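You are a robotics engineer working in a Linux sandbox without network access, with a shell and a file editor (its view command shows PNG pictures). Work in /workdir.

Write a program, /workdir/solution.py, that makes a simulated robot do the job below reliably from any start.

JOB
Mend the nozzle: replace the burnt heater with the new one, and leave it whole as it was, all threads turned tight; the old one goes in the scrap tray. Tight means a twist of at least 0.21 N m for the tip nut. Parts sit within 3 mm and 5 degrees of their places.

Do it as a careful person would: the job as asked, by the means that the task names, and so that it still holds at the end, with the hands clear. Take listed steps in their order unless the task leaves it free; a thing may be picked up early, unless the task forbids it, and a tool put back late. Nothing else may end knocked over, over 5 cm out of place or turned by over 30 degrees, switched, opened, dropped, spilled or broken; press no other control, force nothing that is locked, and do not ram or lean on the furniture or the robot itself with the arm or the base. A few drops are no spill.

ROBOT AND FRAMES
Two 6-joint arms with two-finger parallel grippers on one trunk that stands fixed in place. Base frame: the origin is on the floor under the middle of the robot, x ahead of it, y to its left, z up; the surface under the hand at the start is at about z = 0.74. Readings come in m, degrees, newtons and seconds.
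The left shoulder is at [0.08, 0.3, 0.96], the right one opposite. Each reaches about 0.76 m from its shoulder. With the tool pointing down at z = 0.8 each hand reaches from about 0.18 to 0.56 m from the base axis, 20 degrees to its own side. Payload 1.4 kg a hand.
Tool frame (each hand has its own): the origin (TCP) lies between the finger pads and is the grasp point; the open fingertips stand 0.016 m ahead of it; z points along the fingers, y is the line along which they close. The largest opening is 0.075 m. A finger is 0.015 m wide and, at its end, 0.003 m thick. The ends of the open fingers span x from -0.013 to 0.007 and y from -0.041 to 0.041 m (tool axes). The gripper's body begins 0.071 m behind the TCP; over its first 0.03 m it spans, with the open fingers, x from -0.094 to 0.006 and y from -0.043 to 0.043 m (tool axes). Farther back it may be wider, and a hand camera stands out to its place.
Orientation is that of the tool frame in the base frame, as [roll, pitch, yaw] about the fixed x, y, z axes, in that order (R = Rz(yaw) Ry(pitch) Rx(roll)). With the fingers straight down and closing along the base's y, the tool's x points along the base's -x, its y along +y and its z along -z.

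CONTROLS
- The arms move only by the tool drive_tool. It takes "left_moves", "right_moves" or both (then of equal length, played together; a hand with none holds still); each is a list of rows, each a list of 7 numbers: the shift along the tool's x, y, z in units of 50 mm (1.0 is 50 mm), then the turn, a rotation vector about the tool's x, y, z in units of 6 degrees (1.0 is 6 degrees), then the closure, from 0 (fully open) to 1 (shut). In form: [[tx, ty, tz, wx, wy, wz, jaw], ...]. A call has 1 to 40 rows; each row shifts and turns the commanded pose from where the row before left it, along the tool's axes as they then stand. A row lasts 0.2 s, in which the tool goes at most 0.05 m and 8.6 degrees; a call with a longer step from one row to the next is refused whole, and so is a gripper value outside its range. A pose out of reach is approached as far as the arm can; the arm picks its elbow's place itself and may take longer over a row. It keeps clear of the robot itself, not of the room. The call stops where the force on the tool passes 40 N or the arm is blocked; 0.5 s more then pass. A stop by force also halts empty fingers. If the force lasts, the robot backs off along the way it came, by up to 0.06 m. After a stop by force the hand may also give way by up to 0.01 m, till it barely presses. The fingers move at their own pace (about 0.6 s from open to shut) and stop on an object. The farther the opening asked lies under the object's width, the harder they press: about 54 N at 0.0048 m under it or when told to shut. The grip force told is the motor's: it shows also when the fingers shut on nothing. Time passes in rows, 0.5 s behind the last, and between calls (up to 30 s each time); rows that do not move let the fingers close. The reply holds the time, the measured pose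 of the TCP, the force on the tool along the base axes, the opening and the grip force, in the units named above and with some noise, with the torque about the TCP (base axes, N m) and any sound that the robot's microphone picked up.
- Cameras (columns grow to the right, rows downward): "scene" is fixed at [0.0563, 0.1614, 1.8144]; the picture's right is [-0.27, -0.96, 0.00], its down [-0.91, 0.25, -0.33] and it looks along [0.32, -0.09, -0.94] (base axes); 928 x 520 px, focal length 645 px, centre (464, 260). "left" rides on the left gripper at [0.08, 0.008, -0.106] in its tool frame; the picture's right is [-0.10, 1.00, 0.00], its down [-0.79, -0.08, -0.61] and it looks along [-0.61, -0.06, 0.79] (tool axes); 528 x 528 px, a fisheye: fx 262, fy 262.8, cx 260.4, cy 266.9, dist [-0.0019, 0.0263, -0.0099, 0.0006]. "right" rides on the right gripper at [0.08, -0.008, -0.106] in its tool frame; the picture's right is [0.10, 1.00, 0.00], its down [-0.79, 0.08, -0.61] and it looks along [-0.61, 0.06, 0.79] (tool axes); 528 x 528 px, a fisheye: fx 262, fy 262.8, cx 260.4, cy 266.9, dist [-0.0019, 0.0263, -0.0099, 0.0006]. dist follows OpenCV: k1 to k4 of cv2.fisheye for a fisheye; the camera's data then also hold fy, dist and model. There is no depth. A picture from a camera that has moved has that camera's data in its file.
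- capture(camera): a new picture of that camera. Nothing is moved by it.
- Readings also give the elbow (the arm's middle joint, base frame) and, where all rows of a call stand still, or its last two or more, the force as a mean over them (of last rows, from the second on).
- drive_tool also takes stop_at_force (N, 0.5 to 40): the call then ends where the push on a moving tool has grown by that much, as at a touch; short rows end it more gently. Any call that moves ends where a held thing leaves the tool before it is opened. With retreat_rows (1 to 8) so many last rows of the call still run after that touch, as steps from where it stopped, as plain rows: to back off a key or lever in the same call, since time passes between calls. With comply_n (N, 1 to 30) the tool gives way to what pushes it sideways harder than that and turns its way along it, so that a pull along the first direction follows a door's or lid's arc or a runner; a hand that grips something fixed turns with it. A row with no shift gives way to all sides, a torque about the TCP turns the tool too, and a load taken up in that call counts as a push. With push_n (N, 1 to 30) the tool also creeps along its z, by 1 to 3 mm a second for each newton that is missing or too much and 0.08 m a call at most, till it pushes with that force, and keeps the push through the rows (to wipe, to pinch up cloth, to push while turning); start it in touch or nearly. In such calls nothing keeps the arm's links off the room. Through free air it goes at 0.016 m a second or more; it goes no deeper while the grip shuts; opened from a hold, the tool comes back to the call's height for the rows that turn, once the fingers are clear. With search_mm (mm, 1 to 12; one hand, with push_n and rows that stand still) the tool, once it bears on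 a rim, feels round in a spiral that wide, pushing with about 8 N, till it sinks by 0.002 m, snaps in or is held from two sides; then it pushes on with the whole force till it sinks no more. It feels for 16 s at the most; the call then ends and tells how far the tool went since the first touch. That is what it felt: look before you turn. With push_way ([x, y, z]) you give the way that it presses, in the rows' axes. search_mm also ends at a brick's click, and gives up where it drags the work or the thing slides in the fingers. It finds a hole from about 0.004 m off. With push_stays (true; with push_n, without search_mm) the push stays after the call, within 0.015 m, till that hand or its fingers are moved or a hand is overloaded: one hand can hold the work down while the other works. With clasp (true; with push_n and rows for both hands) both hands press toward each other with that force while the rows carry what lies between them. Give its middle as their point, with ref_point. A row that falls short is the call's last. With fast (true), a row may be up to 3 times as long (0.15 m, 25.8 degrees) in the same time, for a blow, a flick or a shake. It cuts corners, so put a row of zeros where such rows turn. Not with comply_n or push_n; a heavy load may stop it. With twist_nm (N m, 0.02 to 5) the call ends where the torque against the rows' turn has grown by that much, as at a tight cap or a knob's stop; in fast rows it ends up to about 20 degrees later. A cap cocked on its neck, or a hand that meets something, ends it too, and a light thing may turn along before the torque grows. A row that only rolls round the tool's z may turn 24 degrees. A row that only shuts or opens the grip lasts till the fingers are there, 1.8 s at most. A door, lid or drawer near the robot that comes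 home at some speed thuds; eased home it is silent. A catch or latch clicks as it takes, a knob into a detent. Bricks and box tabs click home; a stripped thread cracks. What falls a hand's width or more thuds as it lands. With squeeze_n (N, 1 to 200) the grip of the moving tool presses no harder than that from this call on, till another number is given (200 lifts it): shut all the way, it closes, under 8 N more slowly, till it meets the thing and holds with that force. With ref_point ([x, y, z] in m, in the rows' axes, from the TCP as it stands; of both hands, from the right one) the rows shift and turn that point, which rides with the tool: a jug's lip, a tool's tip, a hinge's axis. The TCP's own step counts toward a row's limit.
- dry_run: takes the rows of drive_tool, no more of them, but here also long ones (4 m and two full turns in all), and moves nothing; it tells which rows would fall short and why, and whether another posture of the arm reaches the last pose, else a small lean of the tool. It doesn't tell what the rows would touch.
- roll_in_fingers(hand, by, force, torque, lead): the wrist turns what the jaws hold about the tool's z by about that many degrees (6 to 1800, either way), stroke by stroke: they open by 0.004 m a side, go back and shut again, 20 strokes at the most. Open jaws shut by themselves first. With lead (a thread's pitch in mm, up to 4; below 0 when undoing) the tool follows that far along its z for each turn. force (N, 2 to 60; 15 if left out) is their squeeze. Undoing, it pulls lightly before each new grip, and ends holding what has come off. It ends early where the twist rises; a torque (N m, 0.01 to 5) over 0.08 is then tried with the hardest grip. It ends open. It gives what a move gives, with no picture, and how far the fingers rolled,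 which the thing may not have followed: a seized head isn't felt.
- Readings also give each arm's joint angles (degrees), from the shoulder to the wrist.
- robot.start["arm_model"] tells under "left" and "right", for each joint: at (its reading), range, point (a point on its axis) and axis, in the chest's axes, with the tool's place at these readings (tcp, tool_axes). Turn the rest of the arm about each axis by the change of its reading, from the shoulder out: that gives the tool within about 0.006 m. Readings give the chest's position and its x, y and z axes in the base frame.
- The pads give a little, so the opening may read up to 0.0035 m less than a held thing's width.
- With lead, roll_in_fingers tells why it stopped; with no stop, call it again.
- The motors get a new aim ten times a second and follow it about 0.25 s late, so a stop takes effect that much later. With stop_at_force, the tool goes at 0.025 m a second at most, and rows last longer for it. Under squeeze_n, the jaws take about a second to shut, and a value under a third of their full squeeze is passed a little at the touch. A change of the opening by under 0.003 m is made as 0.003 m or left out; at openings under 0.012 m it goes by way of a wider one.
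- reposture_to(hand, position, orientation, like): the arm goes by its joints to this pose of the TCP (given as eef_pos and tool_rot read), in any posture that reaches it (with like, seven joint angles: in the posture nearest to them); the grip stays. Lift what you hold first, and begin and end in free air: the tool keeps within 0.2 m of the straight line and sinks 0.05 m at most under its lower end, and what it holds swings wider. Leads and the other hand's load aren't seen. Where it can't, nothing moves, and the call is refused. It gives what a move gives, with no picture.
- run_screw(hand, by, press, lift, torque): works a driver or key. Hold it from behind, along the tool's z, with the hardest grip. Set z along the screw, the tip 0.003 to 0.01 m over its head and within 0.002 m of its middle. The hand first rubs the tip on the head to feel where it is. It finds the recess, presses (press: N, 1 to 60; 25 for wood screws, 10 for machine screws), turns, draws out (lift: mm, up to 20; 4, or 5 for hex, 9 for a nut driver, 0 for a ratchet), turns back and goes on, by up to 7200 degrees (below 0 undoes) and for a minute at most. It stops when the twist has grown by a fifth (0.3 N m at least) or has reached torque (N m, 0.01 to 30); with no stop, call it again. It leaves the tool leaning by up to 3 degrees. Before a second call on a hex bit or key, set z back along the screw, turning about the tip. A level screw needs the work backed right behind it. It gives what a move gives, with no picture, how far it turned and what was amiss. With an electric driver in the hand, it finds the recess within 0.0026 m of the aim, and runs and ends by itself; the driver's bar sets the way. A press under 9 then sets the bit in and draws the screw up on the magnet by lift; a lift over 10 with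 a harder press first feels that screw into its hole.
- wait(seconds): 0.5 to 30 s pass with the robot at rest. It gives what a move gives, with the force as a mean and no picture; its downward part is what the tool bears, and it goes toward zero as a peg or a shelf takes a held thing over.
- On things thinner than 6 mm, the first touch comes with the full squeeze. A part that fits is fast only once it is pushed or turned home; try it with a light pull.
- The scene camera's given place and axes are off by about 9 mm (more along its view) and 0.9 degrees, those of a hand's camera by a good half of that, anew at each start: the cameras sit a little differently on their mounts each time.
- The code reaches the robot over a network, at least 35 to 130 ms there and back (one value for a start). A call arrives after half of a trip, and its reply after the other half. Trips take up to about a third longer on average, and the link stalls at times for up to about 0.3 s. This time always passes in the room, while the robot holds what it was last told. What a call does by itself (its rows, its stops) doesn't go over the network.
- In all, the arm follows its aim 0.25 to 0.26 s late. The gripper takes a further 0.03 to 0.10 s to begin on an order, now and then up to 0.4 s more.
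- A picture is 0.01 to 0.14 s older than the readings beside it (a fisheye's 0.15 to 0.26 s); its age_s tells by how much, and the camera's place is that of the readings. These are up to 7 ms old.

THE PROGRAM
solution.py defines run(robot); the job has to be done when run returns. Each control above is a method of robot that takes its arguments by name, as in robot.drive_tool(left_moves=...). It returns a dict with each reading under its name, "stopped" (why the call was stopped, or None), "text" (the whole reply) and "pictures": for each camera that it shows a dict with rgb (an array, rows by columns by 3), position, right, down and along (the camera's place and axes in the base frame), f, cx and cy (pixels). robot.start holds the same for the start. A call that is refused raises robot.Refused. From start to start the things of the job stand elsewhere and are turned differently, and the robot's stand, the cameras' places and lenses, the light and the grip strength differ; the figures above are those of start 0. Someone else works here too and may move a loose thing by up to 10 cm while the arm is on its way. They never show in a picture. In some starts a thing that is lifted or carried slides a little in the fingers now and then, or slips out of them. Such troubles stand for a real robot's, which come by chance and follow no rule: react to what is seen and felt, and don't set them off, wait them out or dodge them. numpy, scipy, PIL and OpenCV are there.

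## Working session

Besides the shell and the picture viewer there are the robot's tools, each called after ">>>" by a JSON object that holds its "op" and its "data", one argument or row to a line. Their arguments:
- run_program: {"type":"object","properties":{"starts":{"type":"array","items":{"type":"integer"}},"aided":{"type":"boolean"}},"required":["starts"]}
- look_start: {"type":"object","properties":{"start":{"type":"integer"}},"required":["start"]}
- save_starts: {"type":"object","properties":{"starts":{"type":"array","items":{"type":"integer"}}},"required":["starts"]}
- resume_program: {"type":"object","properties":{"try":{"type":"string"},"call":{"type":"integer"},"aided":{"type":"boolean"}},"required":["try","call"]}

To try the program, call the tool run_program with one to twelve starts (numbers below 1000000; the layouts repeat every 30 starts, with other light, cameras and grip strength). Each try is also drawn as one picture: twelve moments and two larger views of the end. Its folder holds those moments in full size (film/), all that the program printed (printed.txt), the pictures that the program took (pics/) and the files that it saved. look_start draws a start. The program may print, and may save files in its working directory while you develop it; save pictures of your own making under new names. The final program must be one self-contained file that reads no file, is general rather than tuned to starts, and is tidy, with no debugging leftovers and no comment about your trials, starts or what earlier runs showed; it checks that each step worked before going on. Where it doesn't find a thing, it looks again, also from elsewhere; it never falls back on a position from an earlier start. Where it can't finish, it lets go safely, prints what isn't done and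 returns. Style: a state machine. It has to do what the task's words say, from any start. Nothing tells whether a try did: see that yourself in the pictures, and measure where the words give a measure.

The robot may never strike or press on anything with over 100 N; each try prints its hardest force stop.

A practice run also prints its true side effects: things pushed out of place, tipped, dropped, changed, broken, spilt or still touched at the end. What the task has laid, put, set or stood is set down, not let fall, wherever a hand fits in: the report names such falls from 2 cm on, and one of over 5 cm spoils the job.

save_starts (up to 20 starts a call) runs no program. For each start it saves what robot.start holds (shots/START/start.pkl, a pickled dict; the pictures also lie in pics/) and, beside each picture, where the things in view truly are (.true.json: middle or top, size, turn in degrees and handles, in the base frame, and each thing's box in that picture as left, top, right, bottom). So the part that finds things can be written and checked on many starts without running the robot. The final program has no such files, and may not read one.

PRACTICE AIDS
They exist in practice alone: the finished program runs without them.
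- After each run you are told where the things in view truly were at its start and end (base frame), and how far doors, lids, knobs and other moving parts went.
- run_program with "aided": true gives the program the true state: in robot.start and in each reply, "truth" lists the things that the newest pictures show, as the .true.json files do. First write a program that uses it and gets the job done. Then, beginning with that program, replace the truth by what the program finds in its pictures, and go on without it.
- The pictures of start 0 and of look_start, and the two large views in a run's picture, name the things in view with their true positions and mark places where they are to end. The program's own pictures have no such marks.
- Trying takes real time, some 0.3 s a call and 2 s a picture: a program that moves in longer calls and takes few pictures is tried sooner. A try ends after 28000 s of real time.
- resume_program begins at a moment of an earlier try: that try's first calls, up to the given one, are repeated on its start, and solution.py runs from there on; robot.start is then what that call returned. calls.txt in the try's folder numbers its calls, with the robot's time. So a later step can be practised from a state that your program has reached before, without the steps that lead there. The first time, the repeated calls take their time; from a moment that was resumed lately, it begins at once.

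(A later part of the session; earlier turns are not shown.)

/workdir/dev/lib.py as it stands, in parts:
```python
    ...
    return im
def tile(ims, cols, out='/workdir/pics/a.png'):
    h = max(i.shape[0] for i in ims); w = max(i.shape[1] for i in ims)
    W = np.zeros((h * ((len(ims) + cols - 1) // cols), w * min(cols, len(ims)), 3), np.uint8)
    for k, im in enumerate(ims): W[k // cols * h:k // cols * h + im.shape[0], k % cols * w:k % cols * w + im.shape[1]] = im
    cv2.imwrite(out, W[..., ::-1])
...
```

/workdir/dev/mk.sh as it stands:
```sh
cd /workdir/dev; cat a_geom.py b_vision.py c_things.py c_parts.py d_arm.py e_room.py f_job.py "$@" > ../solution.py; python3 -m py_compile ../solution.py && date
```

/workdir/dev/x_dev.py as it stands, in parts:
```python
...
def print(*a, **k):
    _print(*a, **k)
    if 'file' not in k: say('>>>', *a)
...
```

```bash
cd /workdir/runs; ls 051_start75 | grep -v "^cp_"; python3 - <<'E'
import glob,re
for f in sorted(glob.glob('0[2-5]*/dev.txt')):
    L=[l for l in open(f) if '== ' in l or '>>>' in l]
    for i,l in enumerate(L):
        if 'burnt heater has left' in l and 'test drop' not in l:
            print(f[:-8], L[i-1].split('== ')[-1].split()[0], '->', [x.split('== ')[1].split(' part')[0]+':'+x.split('part=')[1][:3] for x in L[i+1:i+6] if '== ' in x])
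E
cd ../dev; python3 t34.py 2>/dev/null | tail -5; cat t34.py
```

```text
calls.txt
dev.txt
film
film.png
log.pkl
pics
printed.txt
solution.py
023_start3 pick_up -> ['recover:bur', 'seek:bur', 'pick_up:bur', 'pick_up:bur', 'park:bur']
033_start28 draw_off -> ['recover:bur', 'take_off:bur', 'draw_off:bur', 'scrap:bur']
034_start28 draw_off -> ['recover:bur', 'take_off:bur', 'draw_off:bur', 'scrap:bur', 'park:bur']
046_start61 park -> ['recover:bur', 'seek:bur', 'pick_up:bur', 'park:bur', 'pick_up:bur']
047_start58 draw_off -> ['recover:bur', 'take_off:bur', 'draw_off:bur', 'scrap:bur', 'park:bur']
047_start58 pick_up -> ['recover:bur', 'seek:bur', 'pick_up:bur', 'scrap:bur', 'pick_up:new']
051_start75 pick_up -> ['recover:bur', 'seek:bur', 'pick_up:bur', 'park:bur', 'pick_up:bur']
import re, glob, sys, numpy as np
for d in sorted(glob.glob(f'/workdir/runs/{sys.argv[1]}')):
    T = open(d + '/dev.txt').read()
    s = T[T.rindex('== tighten'):]; s = s[:s.index('==', 3)]
    rows = [(float(m.group(1)), float(m.group(2).split()[5]), float(m.group(3)), float(m.group(4))) for m in re.finditer(r'hd=(\S+) lag=\[([^]]*)\].*Mz=(\S+) gap=(\S+)', s)]
    held = [r for r in rows if r[3] < 34]
    k = int(np.argmax([r[2] for r in held]))
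    print(d[-7:], 'median free Mz', np.median([r[2] for r in held[:-8] if r[1] < -.15]), 'last', ' '.join(f'{r[0]:.0f}/{r[1]}/{r[2]}/{r[3]}' for r in held[k-3:k+1]))
```

```bash
cd /workdir/dev; python3 t34.py '051_*' | cut -c1-150; sh mk.sh; python3 unused.py; wc -l ../solution.py; sed -n 1,40p ../solution.py; grep -n -i "trial\|start [0-9]\|debug\|truth\|open(\|pickle\|todo\|earlier run\|practice\|print(" ../solution.py
```

```text
start70 median free Mz 0.04 last -39/-2.6/0.31/28.5 -42/-2.8/0.37/28.5 -45/-3.3/0.39/28.5 -47/-3.7/0.5/28.5
start71 median free Mz 0.05 last -42/-2.6/0.33/28.3 -45/-2.9/0.41/28.3 -47/-3.6/0.48/28.3 -50/-4.4/0.56/28.3
start72 median free Mz 0.04 last -36/-2.9/0.4/28.3 -39/-3.2/0.39/28.3 -42/-3.5/0.47/28.3 -44/-4.3/0.57/28.3
start73 median free Mz 0.03 last -42/-2.7/0.3/28.5 -44/-3.2/0.37/28.5 -47/-3.6/0.47/28.5 -50/-4.1/0.6/28.5
start74 median free Mz 0.04 last -49/-3.1/0.34/28.5 -52/-3.1/0.44/28.5 -54/-3.9/0.46/28.5 -57/-4.2/0.56/28.5
start75 median free Mz 0.04 last -41/-2.9/0.34/28.5 -43/-3.0/0.36/28.5 -46/-3.7/0.44/28.5 -48/-4.0/0.56/28.5
start76 median free Mz 0.04 last -43/-2.8/0.34/28.5 -45/-3.1/0.42/28.5 -48/-3.7/0.45/28.5 -50/-4.2/0.52/28.5
start77 median free Mz 0.04 last -39/-2.7/0.32/28.4 -42/-3.0/0.34/28.4 -44/-3.4/0.46/28.4 -47/-3.8/0.5/28.4
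start78 median free Mz 0.03 last -42/-2.7/0.31/28.6 -45/-2.8/0.38/28.6 -47/-3.4/0.41/28.6 -50/-3.6/0.52/28.6
start79 median free Mz 0.03 last -49/-2.6/0.35/28.3 -52/-2.7/0.35/28.3 -54/-3.2/0.38/28.3 -57/-3.3/0.5/28.3
start80 median free Mz 0.045 last -49/-2.8/0.39/28.6 -52/-3.2/0.39/28.6 -54/-3.6/0.48/28.6 -57/-4.0/0.54/28.6
start81 median free Mz 0.04 last -48/-2.9/0.36/28.4 -51/-2.9/0.45/28.4 -54/-3.2/0.46/28.6 -56/-4.3/0.57/28.6
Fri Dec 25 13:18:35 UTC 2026
unused [('_', 147)]
long [] lines 1973
blank []
1973 ../solution.py
"""Mend the nozzle: replace the burnt heater, and put the burnt one in the scrap tray.

The cap, nut, ring, tube and heater are taken off the post one by one and stood on bare table; the new heater and
the other parts then go back on in reverse order. Everything is found by fitting known outlines to the pictures of
the hand cameras. The fixture's outline also tells where the hand really is, as the joints' readings are off.
"""
import contextlib
import itertools
import math
from collections import Counter, namedtuple
from functools import cached_property, partial

import cv2
import numpy as np
from scipy.spatial import ConvexHull
from scipy.spatial.transform import Rotation

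# ---------------------------------------------------------------------------
# Geometry helpers. Lengths are in metres, angles in degrees, poses are 4 x 4.
# ---------------------------------------------------------------------------
MM = 0.001
UP = np.array([0.0, 0.0, 1.0])
TABLE_Z = 0.74


def unit(v):
    v = np.asarray(v, float)
    return v / (np.linalg.norm(v, axis=-1, keepdims=True) + 1e-12)


def length(v):
    return float(np.linalg.norm(v))


def turn(vector):
    """Rotation matrix of a rotation vector."""
    return cv2.Rodrigues(np.radians(np.asarray(vector, float)))[0]


def turn_of(matrix):
1265:                print(f"Trouble: {trouble}.")
1285:        print(f"Not done: {'; '.join(undone)}." if undone else "The nozzle is mended.")
1661:            print("The nozzle is nowhere to be seen.")
1702:        print("The scrap tray is nowhere to be seen.")
1722:        print(f"The {part.name} is nowhere to be seen within reach.")
```

>>> {"op": "run_program", "data": {
  "starts": [112,113,114,115,116,117,118,119,120,121,122,123]
}}

```text
start 112: the program ran to its end; ended at 1061 s after 777 calls; force stops 0; side effects: none; picture: runs/052_start112/film.png
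truly, at the start (base frame, m): new heater middle [0.469, 0.06, 0.768], turned -126.0 degrees; shield tube middle [0.48, 0.15, 0.823], turned -90.0 degrees; insulating ring middle [0.48, 0.15, 0.853], turned -90.0 degrees; tip nut middle [0.48, 0.15, 0.865], turned -90.0 degrees; tip cap middle [0.48, 0.15, 0.881], turned -90.0 degrees; burnt heater middle [0.48, 0.15, 0.817], turned -90.0 degrees; scrap top [0.567, -0.042, 0.744], turned 88.0 degrees; core middle [0.249, 0.13, 0.764], turned -78.0 degrees; scrap tray middle [0.567, -0.042, 0.754], turned 88.0 degrees; leaflet middle [0.762, 0.278, 0.873], turned -110.0 degrees
truly, at the end (base frame, m): shield tube middle [0.48, 0.15, 0.823], turned -92.0 degrees; insulating ring middle [0.48, 0.15, 0.853], turned -93.0 degrees; tip nut middle [0.48, 0.15, 0.865], turned -72.0 degrees; tip cap middle [0.48, 0.15, 0.881], turned -91.0 degrees; burnt heater middle [0.563, -0.023, 0.771], turned -104.0 degrees; scrap top [0.567, -0.042, 0.744], turned 88.0 degrees; core middle [0.249, 0.13, 0.764], turned -78.0 degrees
The nozzle is mended.

start 113: the program ran to its end; ended at 1108 s after 886 calls; force stops 0; side effects: none; picture: runs/052_start113/film.png
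truly, at the start (base frame, m): new heater middle [0.58, 0.097, 0.768], turned 163.0 degrees; shield tube middle [0.48, 0.1, 0.823], turned -90.0 degrees; insulating ring middle [0.48, 0.1, 0.853], turned -90.0 degrees; tip nut middle [0.48, 0.1, 0.865], turned -90.0 degrees; tip cap middle [0.48, 0.1, 0.881], turned -90.0 degrees; burnt heater middle [0.48, 0.1, 0.817], turned -90.0 degrees; scrap top [0.5, -0.18, 0.744], turned -90.0 degrees; scrap tray middle [0.5, -0.18, 0.754], turned -90.0 degrees; core middle [0.249, 0.08, 0.764], turned -78.0 degrees; leaflet middle [0.804, 0.111, 0.873], turned -89.0 degrees
truly, at the end (base frame, m): new heater middle [0.48, 0.1, 0.817], turned 178.0 degrees; shield tube middle [0.48, 0.1, 0.823], turned -92.0 degrees; insulating ring middle [0.48, 0.1, 0.853], turned -93.0 degrees; tip nut middle [0.48, 0.1, 0.865], turned -81.0 degrees; tip cap middle [0.48, 0.1, 0.881], turned -89.0 degrees; burnt heater middle [0.5, -0.186, 0.771], turned -144.0 degrees; scrap top [0.5, -0.18, 0.744], turned -90.0 degrees; scrap tray middle [0.5, -0.18, 0.754], turned -90.0 degrees; core middle [0.249, 0.08, 0.764], turned -78.0 degrees
The nozzle is mended.

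start 114: the program ran to its end; ended at 1140 s after 841 calls; force stops 0; side effects: none; picture: runs/052_start114/film.png
truly, at the start (base frame, m): new heater middle [0.611, 0.083, 0.768], turned -76.0 degrees; shield tube middle [0.48, 0.15, 0.823], turned -90.0 degrees; insulating ring middle [0.48, 0.15, 0.853], turned -90.0 degrees; tip nut middle [0.48, 0.15, 0.865], turned -90.0 degrees; tip cap middle [0.48, 0.15, 0.881], turned -90.0 degrees; burnt heater middle [0.48, 0.15, 0.817], turned -90.0 degrees; scrap top [0.5, -0.13, 0.744], turned -90.0 degrees; scrap tray middle [0.5, -0.13, 0.754], turned -90.0 degrees; core middle [0.249, 0.13, 0.764], turned -78.0 degrees
truly, at the end (base frame, m): new heater middle [0.48, 0.15, 0.817], turned -63.0 degrees; shield tube middle [0.48, 0.15, 0.823], turned -96.0 degrees; insulating ring middle [0.48, 0.15, 0.853], turned -111.0 degrees; tip nut middle [0.48, 0.15, 0.865], turned -71.0 degrees; tip cap middle [0.48, 0.15, 0.881], turned -92.0 degrees; burnt heater middle [0.486, -0.107, 0.771], turned -116.0 degrees; scrap top [0.5, -0.13, 0.744], turned -90.0 degrees; core middle [0.249, 0.13, 0.764], turned -78.0 degrees; scrap tray middle [0.5, -0.13, 0.754], turned -90.0 degrees
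Trouble: the shield tube has left the fingers.
The nozzle is mended.

start 115: the program ran to its end; ended at 1394 s after 1175 calls; force stops 0; side effects: none; picture: runs/052_start115/film.png
truly, at the start (base frame, m): new heater middle [0.608, 0.128, 0.768], turned 6.0 degrees; shield tube middle [0.48, 0.2, 0.823], turned -90.0 degrees; insulating ring middle [0.48, 0.2, 0.853], turned -90.0 degrees; tip nut middle [0.48, 0.2, 0.865], turned -90.0 degrees; tip cap middle [0.48, 0.2, 0.881], turned -90.0 degrees; burnt heater middle [0.48, 0.2, 0.817], turned -90.0 degrees; scrap top [0.546, 0.021, 0.744], turned 96.0 degrees; core middle [0.249, 0.18, 0.764], turned -78.0 degrees; scrap tray middle [0.546, 0.021, 0.754], turned 96.0 degrees; leaflet middle [0.795, 0.15, 0.873], turned -97.0 degrees
truly, at the end (base frame, m): shield tube middle [0.479, 0.2, 0.823], turned 5.0 degrees; insulating ring middle [0.48, 0.2, 0.853], turned -137.0 degrees; tip nut middle [0.48, 0.2, 0.865], turned -63.0 degrees; tip cap middle [0.48, 0.2, 0.881], turned -90.0 degrees; burnt heater middle [0.535, 0.042, 0.771], turned 87.0 degrees; scrap top [0.546, 0.021, 0.744], turned 96.0 degrees; core middle [0.249, 0.179, 0.764], turned -78.0 degrees
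Trouble: the burnt heater has left the fingers.
Trouble: the burnt heater has left the fingers.
Trouble: the shield tube has left the fingers.
The nozzle is mended.

start 116: the program ran to its end; ended at 1035 s after 807 calls; force stops 0; side effects: none; picture: runs/052_start116/film.png
truly, at the start (base frame, m): new heater middle [0.334, 0.174, 0.768], turned -122.0 degrees; shield tube middle [0.48, 0.2, 0.823], turned -90.0 degrees; insulating ring middle [0.48, 0.2, 0.853], turned -90.0 degrees; tip nut middle [0.48, 0.2, 0.865], turned -90.0 degrees; tip cap middle [0.48, 0.2, 0.881], turned -90.0 degrees; burnt heater middle [0.48, 0.2, 0.817], turned -90.0 degrees; scrap top [0.481, -0.011, 0.744], turned 97.0 degrees; core middle [0.249, 0.18, 0.764], turned -78.0 degrees; scrap tray middle [0.481, -0.011, 0.754], turned 97.0 degrees; leaflet middle [0.749, 0.073, 0.873], turned -98.0 degrees
truly, at the end (base frame, m): new heater middle [0.48, 0.2, 0.817], turned -112.0 degrees; shield tube middle [0.48, 0.2, 0.823], turned -88.0 degrees; insulating ring middle [0.48, 0.2, 0.853], turned -88.0 degrees; tip nut middle [0.48, 0.2, 0.865], turned 61.0 degrees; tip cap middle [0.48, 0.2, 0.881], turned -86.0 degrees; burnt heater middle [0.483, -0.007, 0.771], turned -103.0 degrees; scrap top [0.481, -0.011, 0.744], turned 97.0 degrees; core middle [0.249, 0.18, 0.764], turned -78.0 degrees
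Trouble: the tip nut has left the fingers.
Trouble: the insulating ring has left the fingers.
The nozzle is mended.

start 117: the program ran to its end; ended at 1064 s after 842 calls; force stops 0; side effects: none; picture: runs/052_start117/film.png
truly, at the start (base frame, m): new heater middle [0.325, -0.081, 0.768], turned 21.0 degrees; shield tube middle [0.48, 0.05, 0.823], turned -90.0 degrees; insulating ring middle [0.48, 0.05, 0.853], turned -90.0 degrees; tip nut middle [0.48, 0.05, 0.865], turned -90.0 degrees; tip cap middle [0.48, 0.05, 0.881], turned -90.0 degrees; burnt heater middle [0.48, 0.05, 0.817], turned -90.0 degrees; scrap top [0.546, -0.096, 0.744], turned 112.0 degrees; scrap tray middle [0.546, -0.096, 0.754], turned 112.0 degrees; core middle [0.249, 0.03, 0.764], turned -78.0 degrees; leaflet middle [0.789, 0.102, 0.873], turned -75.0 degrees
truly, at the end (base frame, m): new heater middle [0.48, 0.05, 0.817], turned 44.0 degrees; shield tube middle [0.48, 0.05, 0.823], turned -92.0 degrees; insulating ring middle [0.48, 0.05, 0.853], turned -93.0 degrees; tip nut middle [0.48, 0.05, 0.865], turned -84.0 degrees; tip cap middle [0.48, 0.05, 0.881], turned -89.0 degrees; burnt heater middle [0.533, -0.079, 0.771], turned -78.0 degrees; scrap top [0.546, -0.096, 0.744], turned 112.0 degrees; scrap tray middle [0.546, -0.096, 0.754], turned 112.0 degrees; core middle [0.249, 0.03, 0.764], turned -78.0 degrees
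The nozzle is mended.

start 118: the program ran to its end; ended at 1009 s after 789 calls; force stops 0; side effects: none; picture: runs/052_start118/film.png
truly, at the start (base frame, m): new heater middle [0.426, 0.052, 0.768], turned 158.0 degrees; shield tube middle [0.48, 0.15, 0.823], turned -90.0 degrees; insulating ring middle [0.48, 0.15, 0.853], turned -90.0 degrees; tip nut middle [0.48, 0.15, 0.865], turned -90.0 degrees; tip cap middle [0.48, 0.15, 0.881], turned -90.0 degrees; burnt heater middle [0.48, 0.15, 0.817], turned -90.0 degrees; scrap top [0.565, -0.006, 0.744], turned 89.0 degrees; core middle [0.249, 0.13, 0.764], turned -78.0 degrees; scrap tray middle [0.565, -0.006, 0.754], turned 89.0 degrees; leaflet middle [0.787, 0.144, 0.873], turned -74.0 degrees
truly, at the end (base frame, m): shield tube middle [0.48, 0.15, 0.823], turned -92.0 degrees; insulating ring middle [0.48, 0.15, 0.853], turned -94.0 degrees; tip nut middle [0.48, 0.15, 0.865], turned -70.0 degrees; tip cap middle [0.48, 0.15, 0.881], turned -91.0 degrees; burnt heater middle [0.558, 0.017, 0.771], turned -103.0 degrees; scrap top [0.565, -0.006, 0.744], turned 89.0 degrees; core middle [0.249, 0.13, 0.764], turned -78.0 degrees
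The nozzle is mended.

start 119: the program ran to its end; ended at 982 s after 784 calls; force stops 0; side effects: none; picture: runs/052_start119/film.png
truly, at the start (base frame, m): new heater middle [0.599, 0.131, 0.768], turned -47.0 degrees; shield tube middle [0.48, 0.1, 0.823], turned -90.0 degrees; insulating ring middle [0.48, 0.1, 0.853], turned -90.0 degrees; tip nut middle [0.48, 0.1, 0.865], turned -90.0 degrees; tip cap middle [0.48, 0.1, 0.881], turned -90.0 degrees; burnt heater middle [0.48, 0.1, 0.817], turned -90.0 degrees; scrap top [0.489, -0.096, 0.744], turned 65.0 degrees; scrap tray middle [0.489, -0.096, 0.754], turned 65.0 degrees; core middle [0.249, 0.08, 0.764], turned -78.0 degrees
truly, at the end (base frame, m): new heater middle [0.48, 0.1, 0.817], turned -47.0 degrees; shield tube middle [0.48, 0.1, 0.823], turned -92.0 degrees; insulating ring middle [0.48, 0.1, 0.853], turned -90.0 degrees; tip nut middle [0.48, 0.1, 0.865], turned -81.0 degrees; tip cap middle [0.48, 0.1, 0.881], turned -90.0 degrees; burnt heater middle [0.493, -0.097, 0.771], turned -108.0 degrees; scrap top [0.489, -0.096, 0.744], turned 65.0 degrees; core middle [0.249, 0.08, 0.764], turned -78.0 degrees; scrap tray middle [0.489, -0.096, 0.754], turned 65.0 degrees
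The nozzle is mended.

start 120: the program ran to its end; ended at 1197 s after 950 calls; force stops 0; side effects: none; picture: runs/052_start120/film.png
truly, at the start (base frame, m): new heater middle [0.28, -0.023, 0.768], turned -23.0 degrees; shield tube middle [0.48, 0.1, 0.823], turned -90.0 degrees; insulating ring middle [0.48, 0.1, 0.853], turned -90.0 degrees; tip nut middle [0.48, 0.1, 0.865], turned -90.0 degrees; tip cap middle [0.48, 0.1, 0.881], turned -90.0 degrees; burnt heater middle [0.48, 0.1, 0.817], turned -90.0 degrees; scrap top [0.5, -0.18, 0.744], turned -90.0 degrees; scrap tray middle [0.5, -0.18, 0.754], turned -90.0 degrees; core middle [0.249, 0.08, 0.764], turned -78.0 degrees; leaflet middle [0.758, 0.129, 0.873], turned -99.0 degrees
truly, at the end (base frame, m): new heater middle [0.48, 0.1, 0.817], turned 16.0 degrees; shield tube middle [0.479, 0.1, 0.823], turned -82.0 degrees; insulating ring middle [0.48, 0.1, 0.853], turned -93.0 degrees; tip nut middle [0.48, 0.1, 0.865], turned -79.0 degrees; tip cap middle [0.48, 0.1, 0.881], turned -90.0 degrees; burnt heater middle [0.508, -0.183, 0.771], turned -142.0 degrees; scrap top [0.5, -0.18, 0.744], turned -90.0 degrees; scrap tray middle [0.5, -0.18, 0.754], turned -90.0 degrees; core middle [0.249, 0.08, 0.764], turned -78.0 degrees
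The nozzle is mended.

start 121: the program ran to its end; ended at 1067 s after 787 calls; force stops 0; side effects: none; picture: runs/052_start121/film.png
truly, at the start (base frame, m): new heater middle [0.588, 0.097, 0.768], turned -61.0 degrees; shield tube middle [0.48, 0.05, 0.823], turned -90.0 degrees; insulating ring middle [0.48, 0.05, 0.853], turned -90.0 degrees; tip nut middle [0.48, 0.05, 0.865], turned -90.0 degrees; tip cap middle [0.48, 0.05, 0.881], turned -90.0 degrees; burnt heater middle [0.48, 0.05, 0.817], turned -90.0 degrees; scrap top [0.479, -0.153, 0.744], turned 106.0 degrees; scrap tray middle [0.479, -0.153, 0.754], turned 106.0 degrees; core middle [0.249, 0.03, 0.764], turned -78.0 degrees; leaflet middle [0.79, 0.117, 0.873], turned -71.0 degrees
truly, at the end (base frame, m): shield tube middle [0.48, 0.05, 0.823], turned -92.0 degrees; insulating ring middle [0.48, 0.05, 0.853], turned -116.0 degrees; tip nut middle [0.48, 0.05, 0.865], turned -81.0 degrees; tip cap middle [0.48, 0.05, 0.881], turned -90.0 degrees; burnt heater middle [0.464, -0.138, 0.771], turned -109.0 degrees; scrap top [0.479, -0.153, 0.744], turned 107.0 degrees; scrap tray middle [0.479, -0.153, 0.754], turned 107.0 degrees; core middle [0.249, 0.03, 0.764], turned -78.0 degrees
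Trouble: the insulating ring has left the fingers.
The nozzle is mended.

start 122: the program ran to its end; ended at 1243 s after 888 calls; force stops 0; side effects: none; picture: runs/052_start122/film.png
truly, at the start (base frame, m): new heater middle [0.557, -0.076, 0.768], turned -3.0 degrees; shield tube middle [0.48, 0.05, 0.823], turned -90.0 degrees; insulating ring middle [0.48, 0.05, 0.853], turned -90.0 degrees; tip nut middle [0.48, 0.05, 0.865], turned -90.0 degrees; tip cap middle [0.48, 0.05, 0.881], turned -90.0 degrees; burnt heater middle [0.48, 0.05, 0.817], turned -90.0 degrees; scrap top [0.5, -0.23, 0.744], turned -90.0 degrees; scrap tray middle [0.5, -0.23, 0.754], turned -90.0 degrees; core middle [0.249, 0.03, 0.764], turned -78.0 degrees; leaflet middle [0.697, 0.001, 0.873], turned -87.0 degrees
truly, at the end (base frame, m): new heater middle [0.48, 0.05, 0.817], turned -26.0 degrees; shield tube middle [0.48, 0.05, 0.823], turned -47.0 degrees; insulating ring middle [0.48, 0.05, 0.853], turned -93.0 degrees; tip nut middle [0.48, 0.05, 0.865], turned -84.0 degrees; tip cap middle [0.48, 0.05, 0.881], turned -90.0 degrees; burnt heater middle [0.499, -0.235, 0.771], turned -142.0 degrees; scrap top [0.5, -0.23, 0.744], turned -90.0 degrees; scrap tray middle [0.5, -0.23, 0.754], turned -90.0 degrees; core middle [0.249, 0.03, 0.764], turned -78.0 degrees
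The nozzle is mended.

start 123: the program ran to its end; ended at 1186 s after 977 calls; force stops 0; side effects: none; picture: runs/052_start123/film.png
truly, at the start (base frame, m): new heater middle [0.646, -0.066, 0.768], turned 50.0 degrees; shield tube middle [0.48, 0.1, 0.823], turned -90.0 degrees; insulating ring middle [0.48, 0.1, 0.853], turned -90.0 degrees; tip nut middle [0.48, 0.1, 0.865], turned -90.0 degrees; tip cap middle [0.48, 0.1, 0.881], turned -90.0 degrees; burnt heater middle [0.48, 0.1, 0.817], turned -90.0 degrees; scrap top [0.5, -0.18, 0.744], turned -90.0 degrees; scrap tray middle [0.5, -0.18, 0.754], turned -90.0 degrees; leaflet middle [0.675, 0.215, 0.873], turned -93.0 degrees; core middle [0.249, 0.08, 0.764], turned -78.0 degrees
truly, at the end (base frame, m): new heater middle [0.48, 0.1, 0.817], turned 105.0 degrees; shield tube middle [0.48, 0.1, 0.823], turned -98.0 degrees; insulating ring middle [0.48, 0.1, 0.853], turned -171.0 degrees; tip nut middle [0.48, 0.1, 0.865], turned -81.0 degrees; tip cap middle [0.48, 0.1, 0.881], turned -89.0 degrees; burnt heater middle [0.506, -0.182, 0.771], turned -139.0 degrees; scrap top [0.5, -0.18, 0.744], turned -90.0 degrees; scrap tray middle [0.5, -0.18, 0.754], turned -90.0 degrees; leaflet middle [0.675, 0.215, 0.873], turned -93.0 degrees; core middle [0.249, 0.08, 0.764], turned -78.0 degrees
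The nozzle is mended.
```

View /workdir/runs/052_start115/film.png

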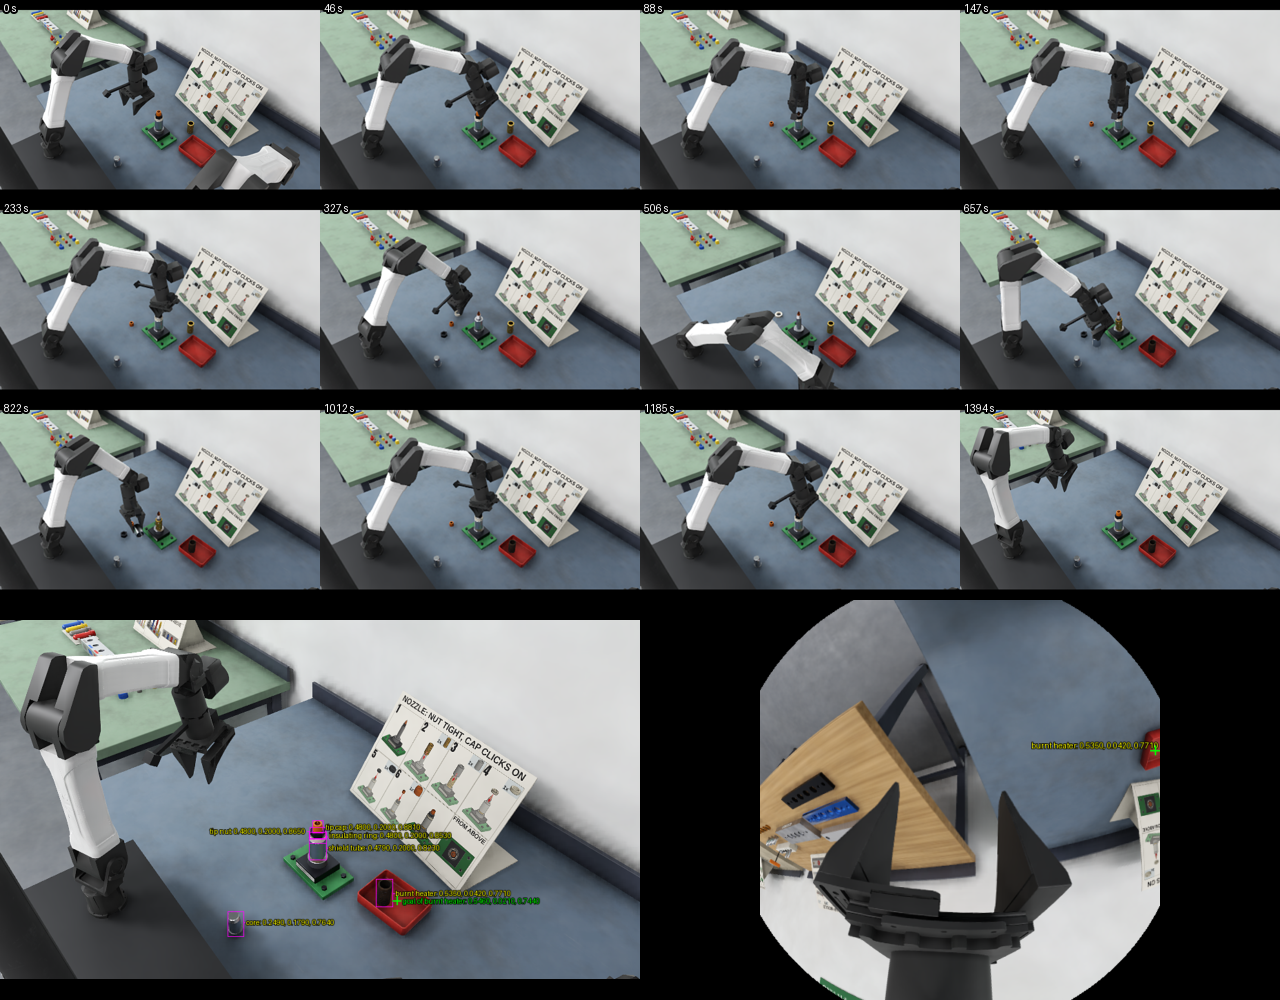

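```bash
cd /workdir/runs; ls 052_start112 052_start112/film; ls 052_start112/pics | wc -l; ls 052_start112/pics | sed -n '1,6p'; cat 052_start112/printed.txt; cmp 052_start112/solution.py ../solution.py && echo same
```

```text
052_start112:
calls.txt
film
film.png
pics
printed.txt
solution.py

052_start112/film:
00_0s.png
01_38s.png
02_72s.png
03_128s.png
04_186s.png
05_259s.png
06_364s.png
07_502s.png
08_651s.png
09_804s.png
10_940s.png
11_1061s.png
150
000_left.json
000_left.png
000_right.json
000_right.png
000_scene.json
000_scene.png
The nozzle is mended.
same
```

```bash
cd /workdir/runs; python3 - <<'E'
import cv2,glob,numpy as np,os
rows=[]
for s in (112,118,121):
    F=sorted(glob.glob(f'052_start{s}/film/*.png')); ims=[]
    for k in (6,7,8,11):
        im=cv2.imread(F[k]); h,w=im.shape[:2]
        im=cv2.resize(im[int(.25*h):,int(.25*w):int(.85*w)],(400,282)); cv2.putText(im,f'{s} {os.path.basename(F[k])[3:-4]}',(4,16),0,.55,(0,255,255),2); ims.append(im)
    rows.append(np.hstack(ims))
cv2.imwrite('/workdir/pics/a.png',np.vstack(rows))
E
```

```text
(no output)
```

View /workdir/pics/a.png

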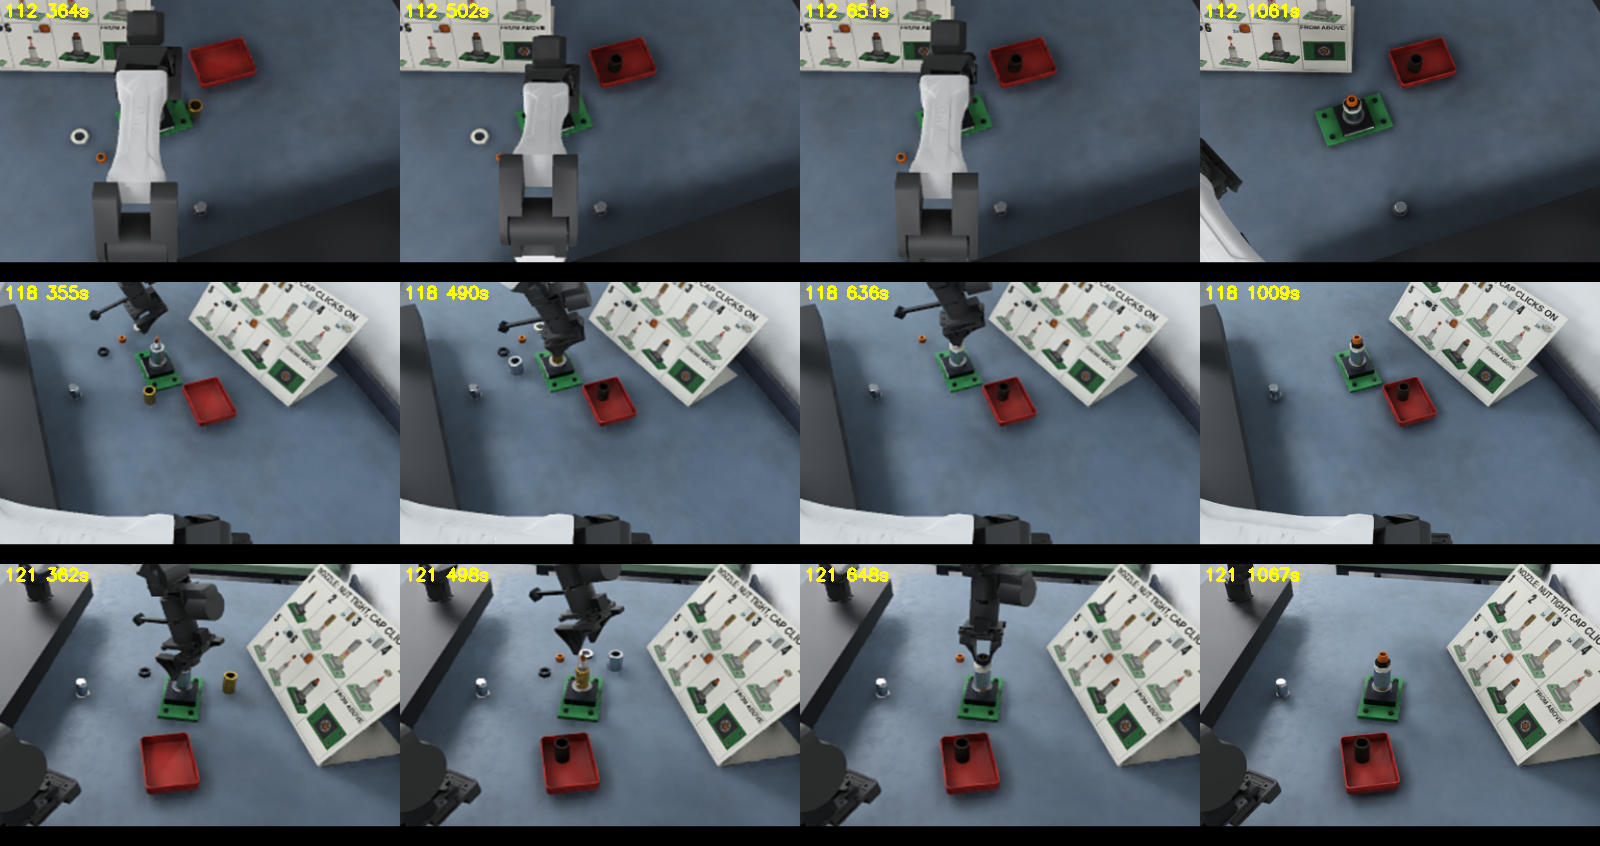

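```bash
cd /workdir/runs; python3 - <<'E'
import cv2,glob,numpy as np,os,re
C=[l.split() for l in open('052_start112/calls.txt') if 'capture' in l]
P=sorted(f for f in glob.glob('052_start112/pics/*.png') if not os.path.basename(f).startswith('000'))
print(len(C),len(P),C[0],P[0])
sel=[(c,p) for c,p in zip(C,P) if 465<float(c[1])<560][:8]
ims=[]
for c,p in sel:
    im=cv2.resize(cv2.imread(p)[20:340,100:420],(200,200)); cv2.putText(im,'112 '+c[1],(4,16),0,.5,(0,255,255),1); ims.append(im)
rows=[np.hstack(ims+[np.zeros((200,200,3),np.uint8)]*(8-len(ims)))]
for s in (120,122):
    F=sorted(glob.glob(f'052_start{s}/film/*.png')); ims=[]
    for k in (6,7,8,11):
        im=cv2.imread(F[k]); h,w=im.shape[:2]
        im=cv2.resize(im[int(.2*h):,int(.2*w):int(.85*w)],(400,282)); cv2.putText(im,f'{s} {os.path.basename(F[k])[3:-4]}',(4,16),0,.55,(0,255,255),2); ims.append(im)
    rows.append(np.hstack(ims))
cv2.imwrite('/workdir/pics/a.png',np.vstack(rows))
E
```

```text
72 72 ['6', '9.9', 's', 'capture'] 052_start112/pics/007_left.png
```

View /workdir/pics/a.png

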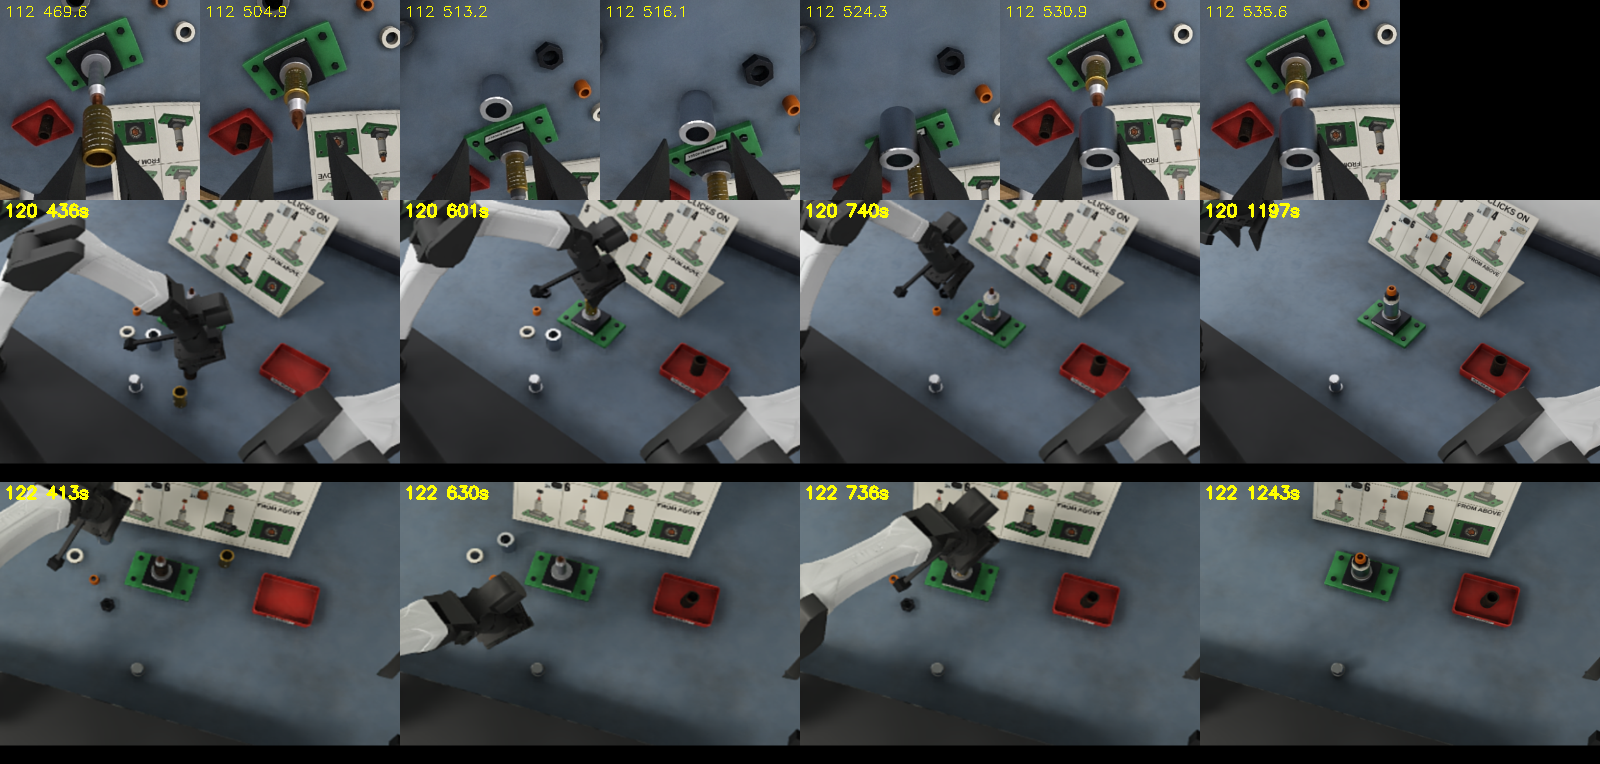

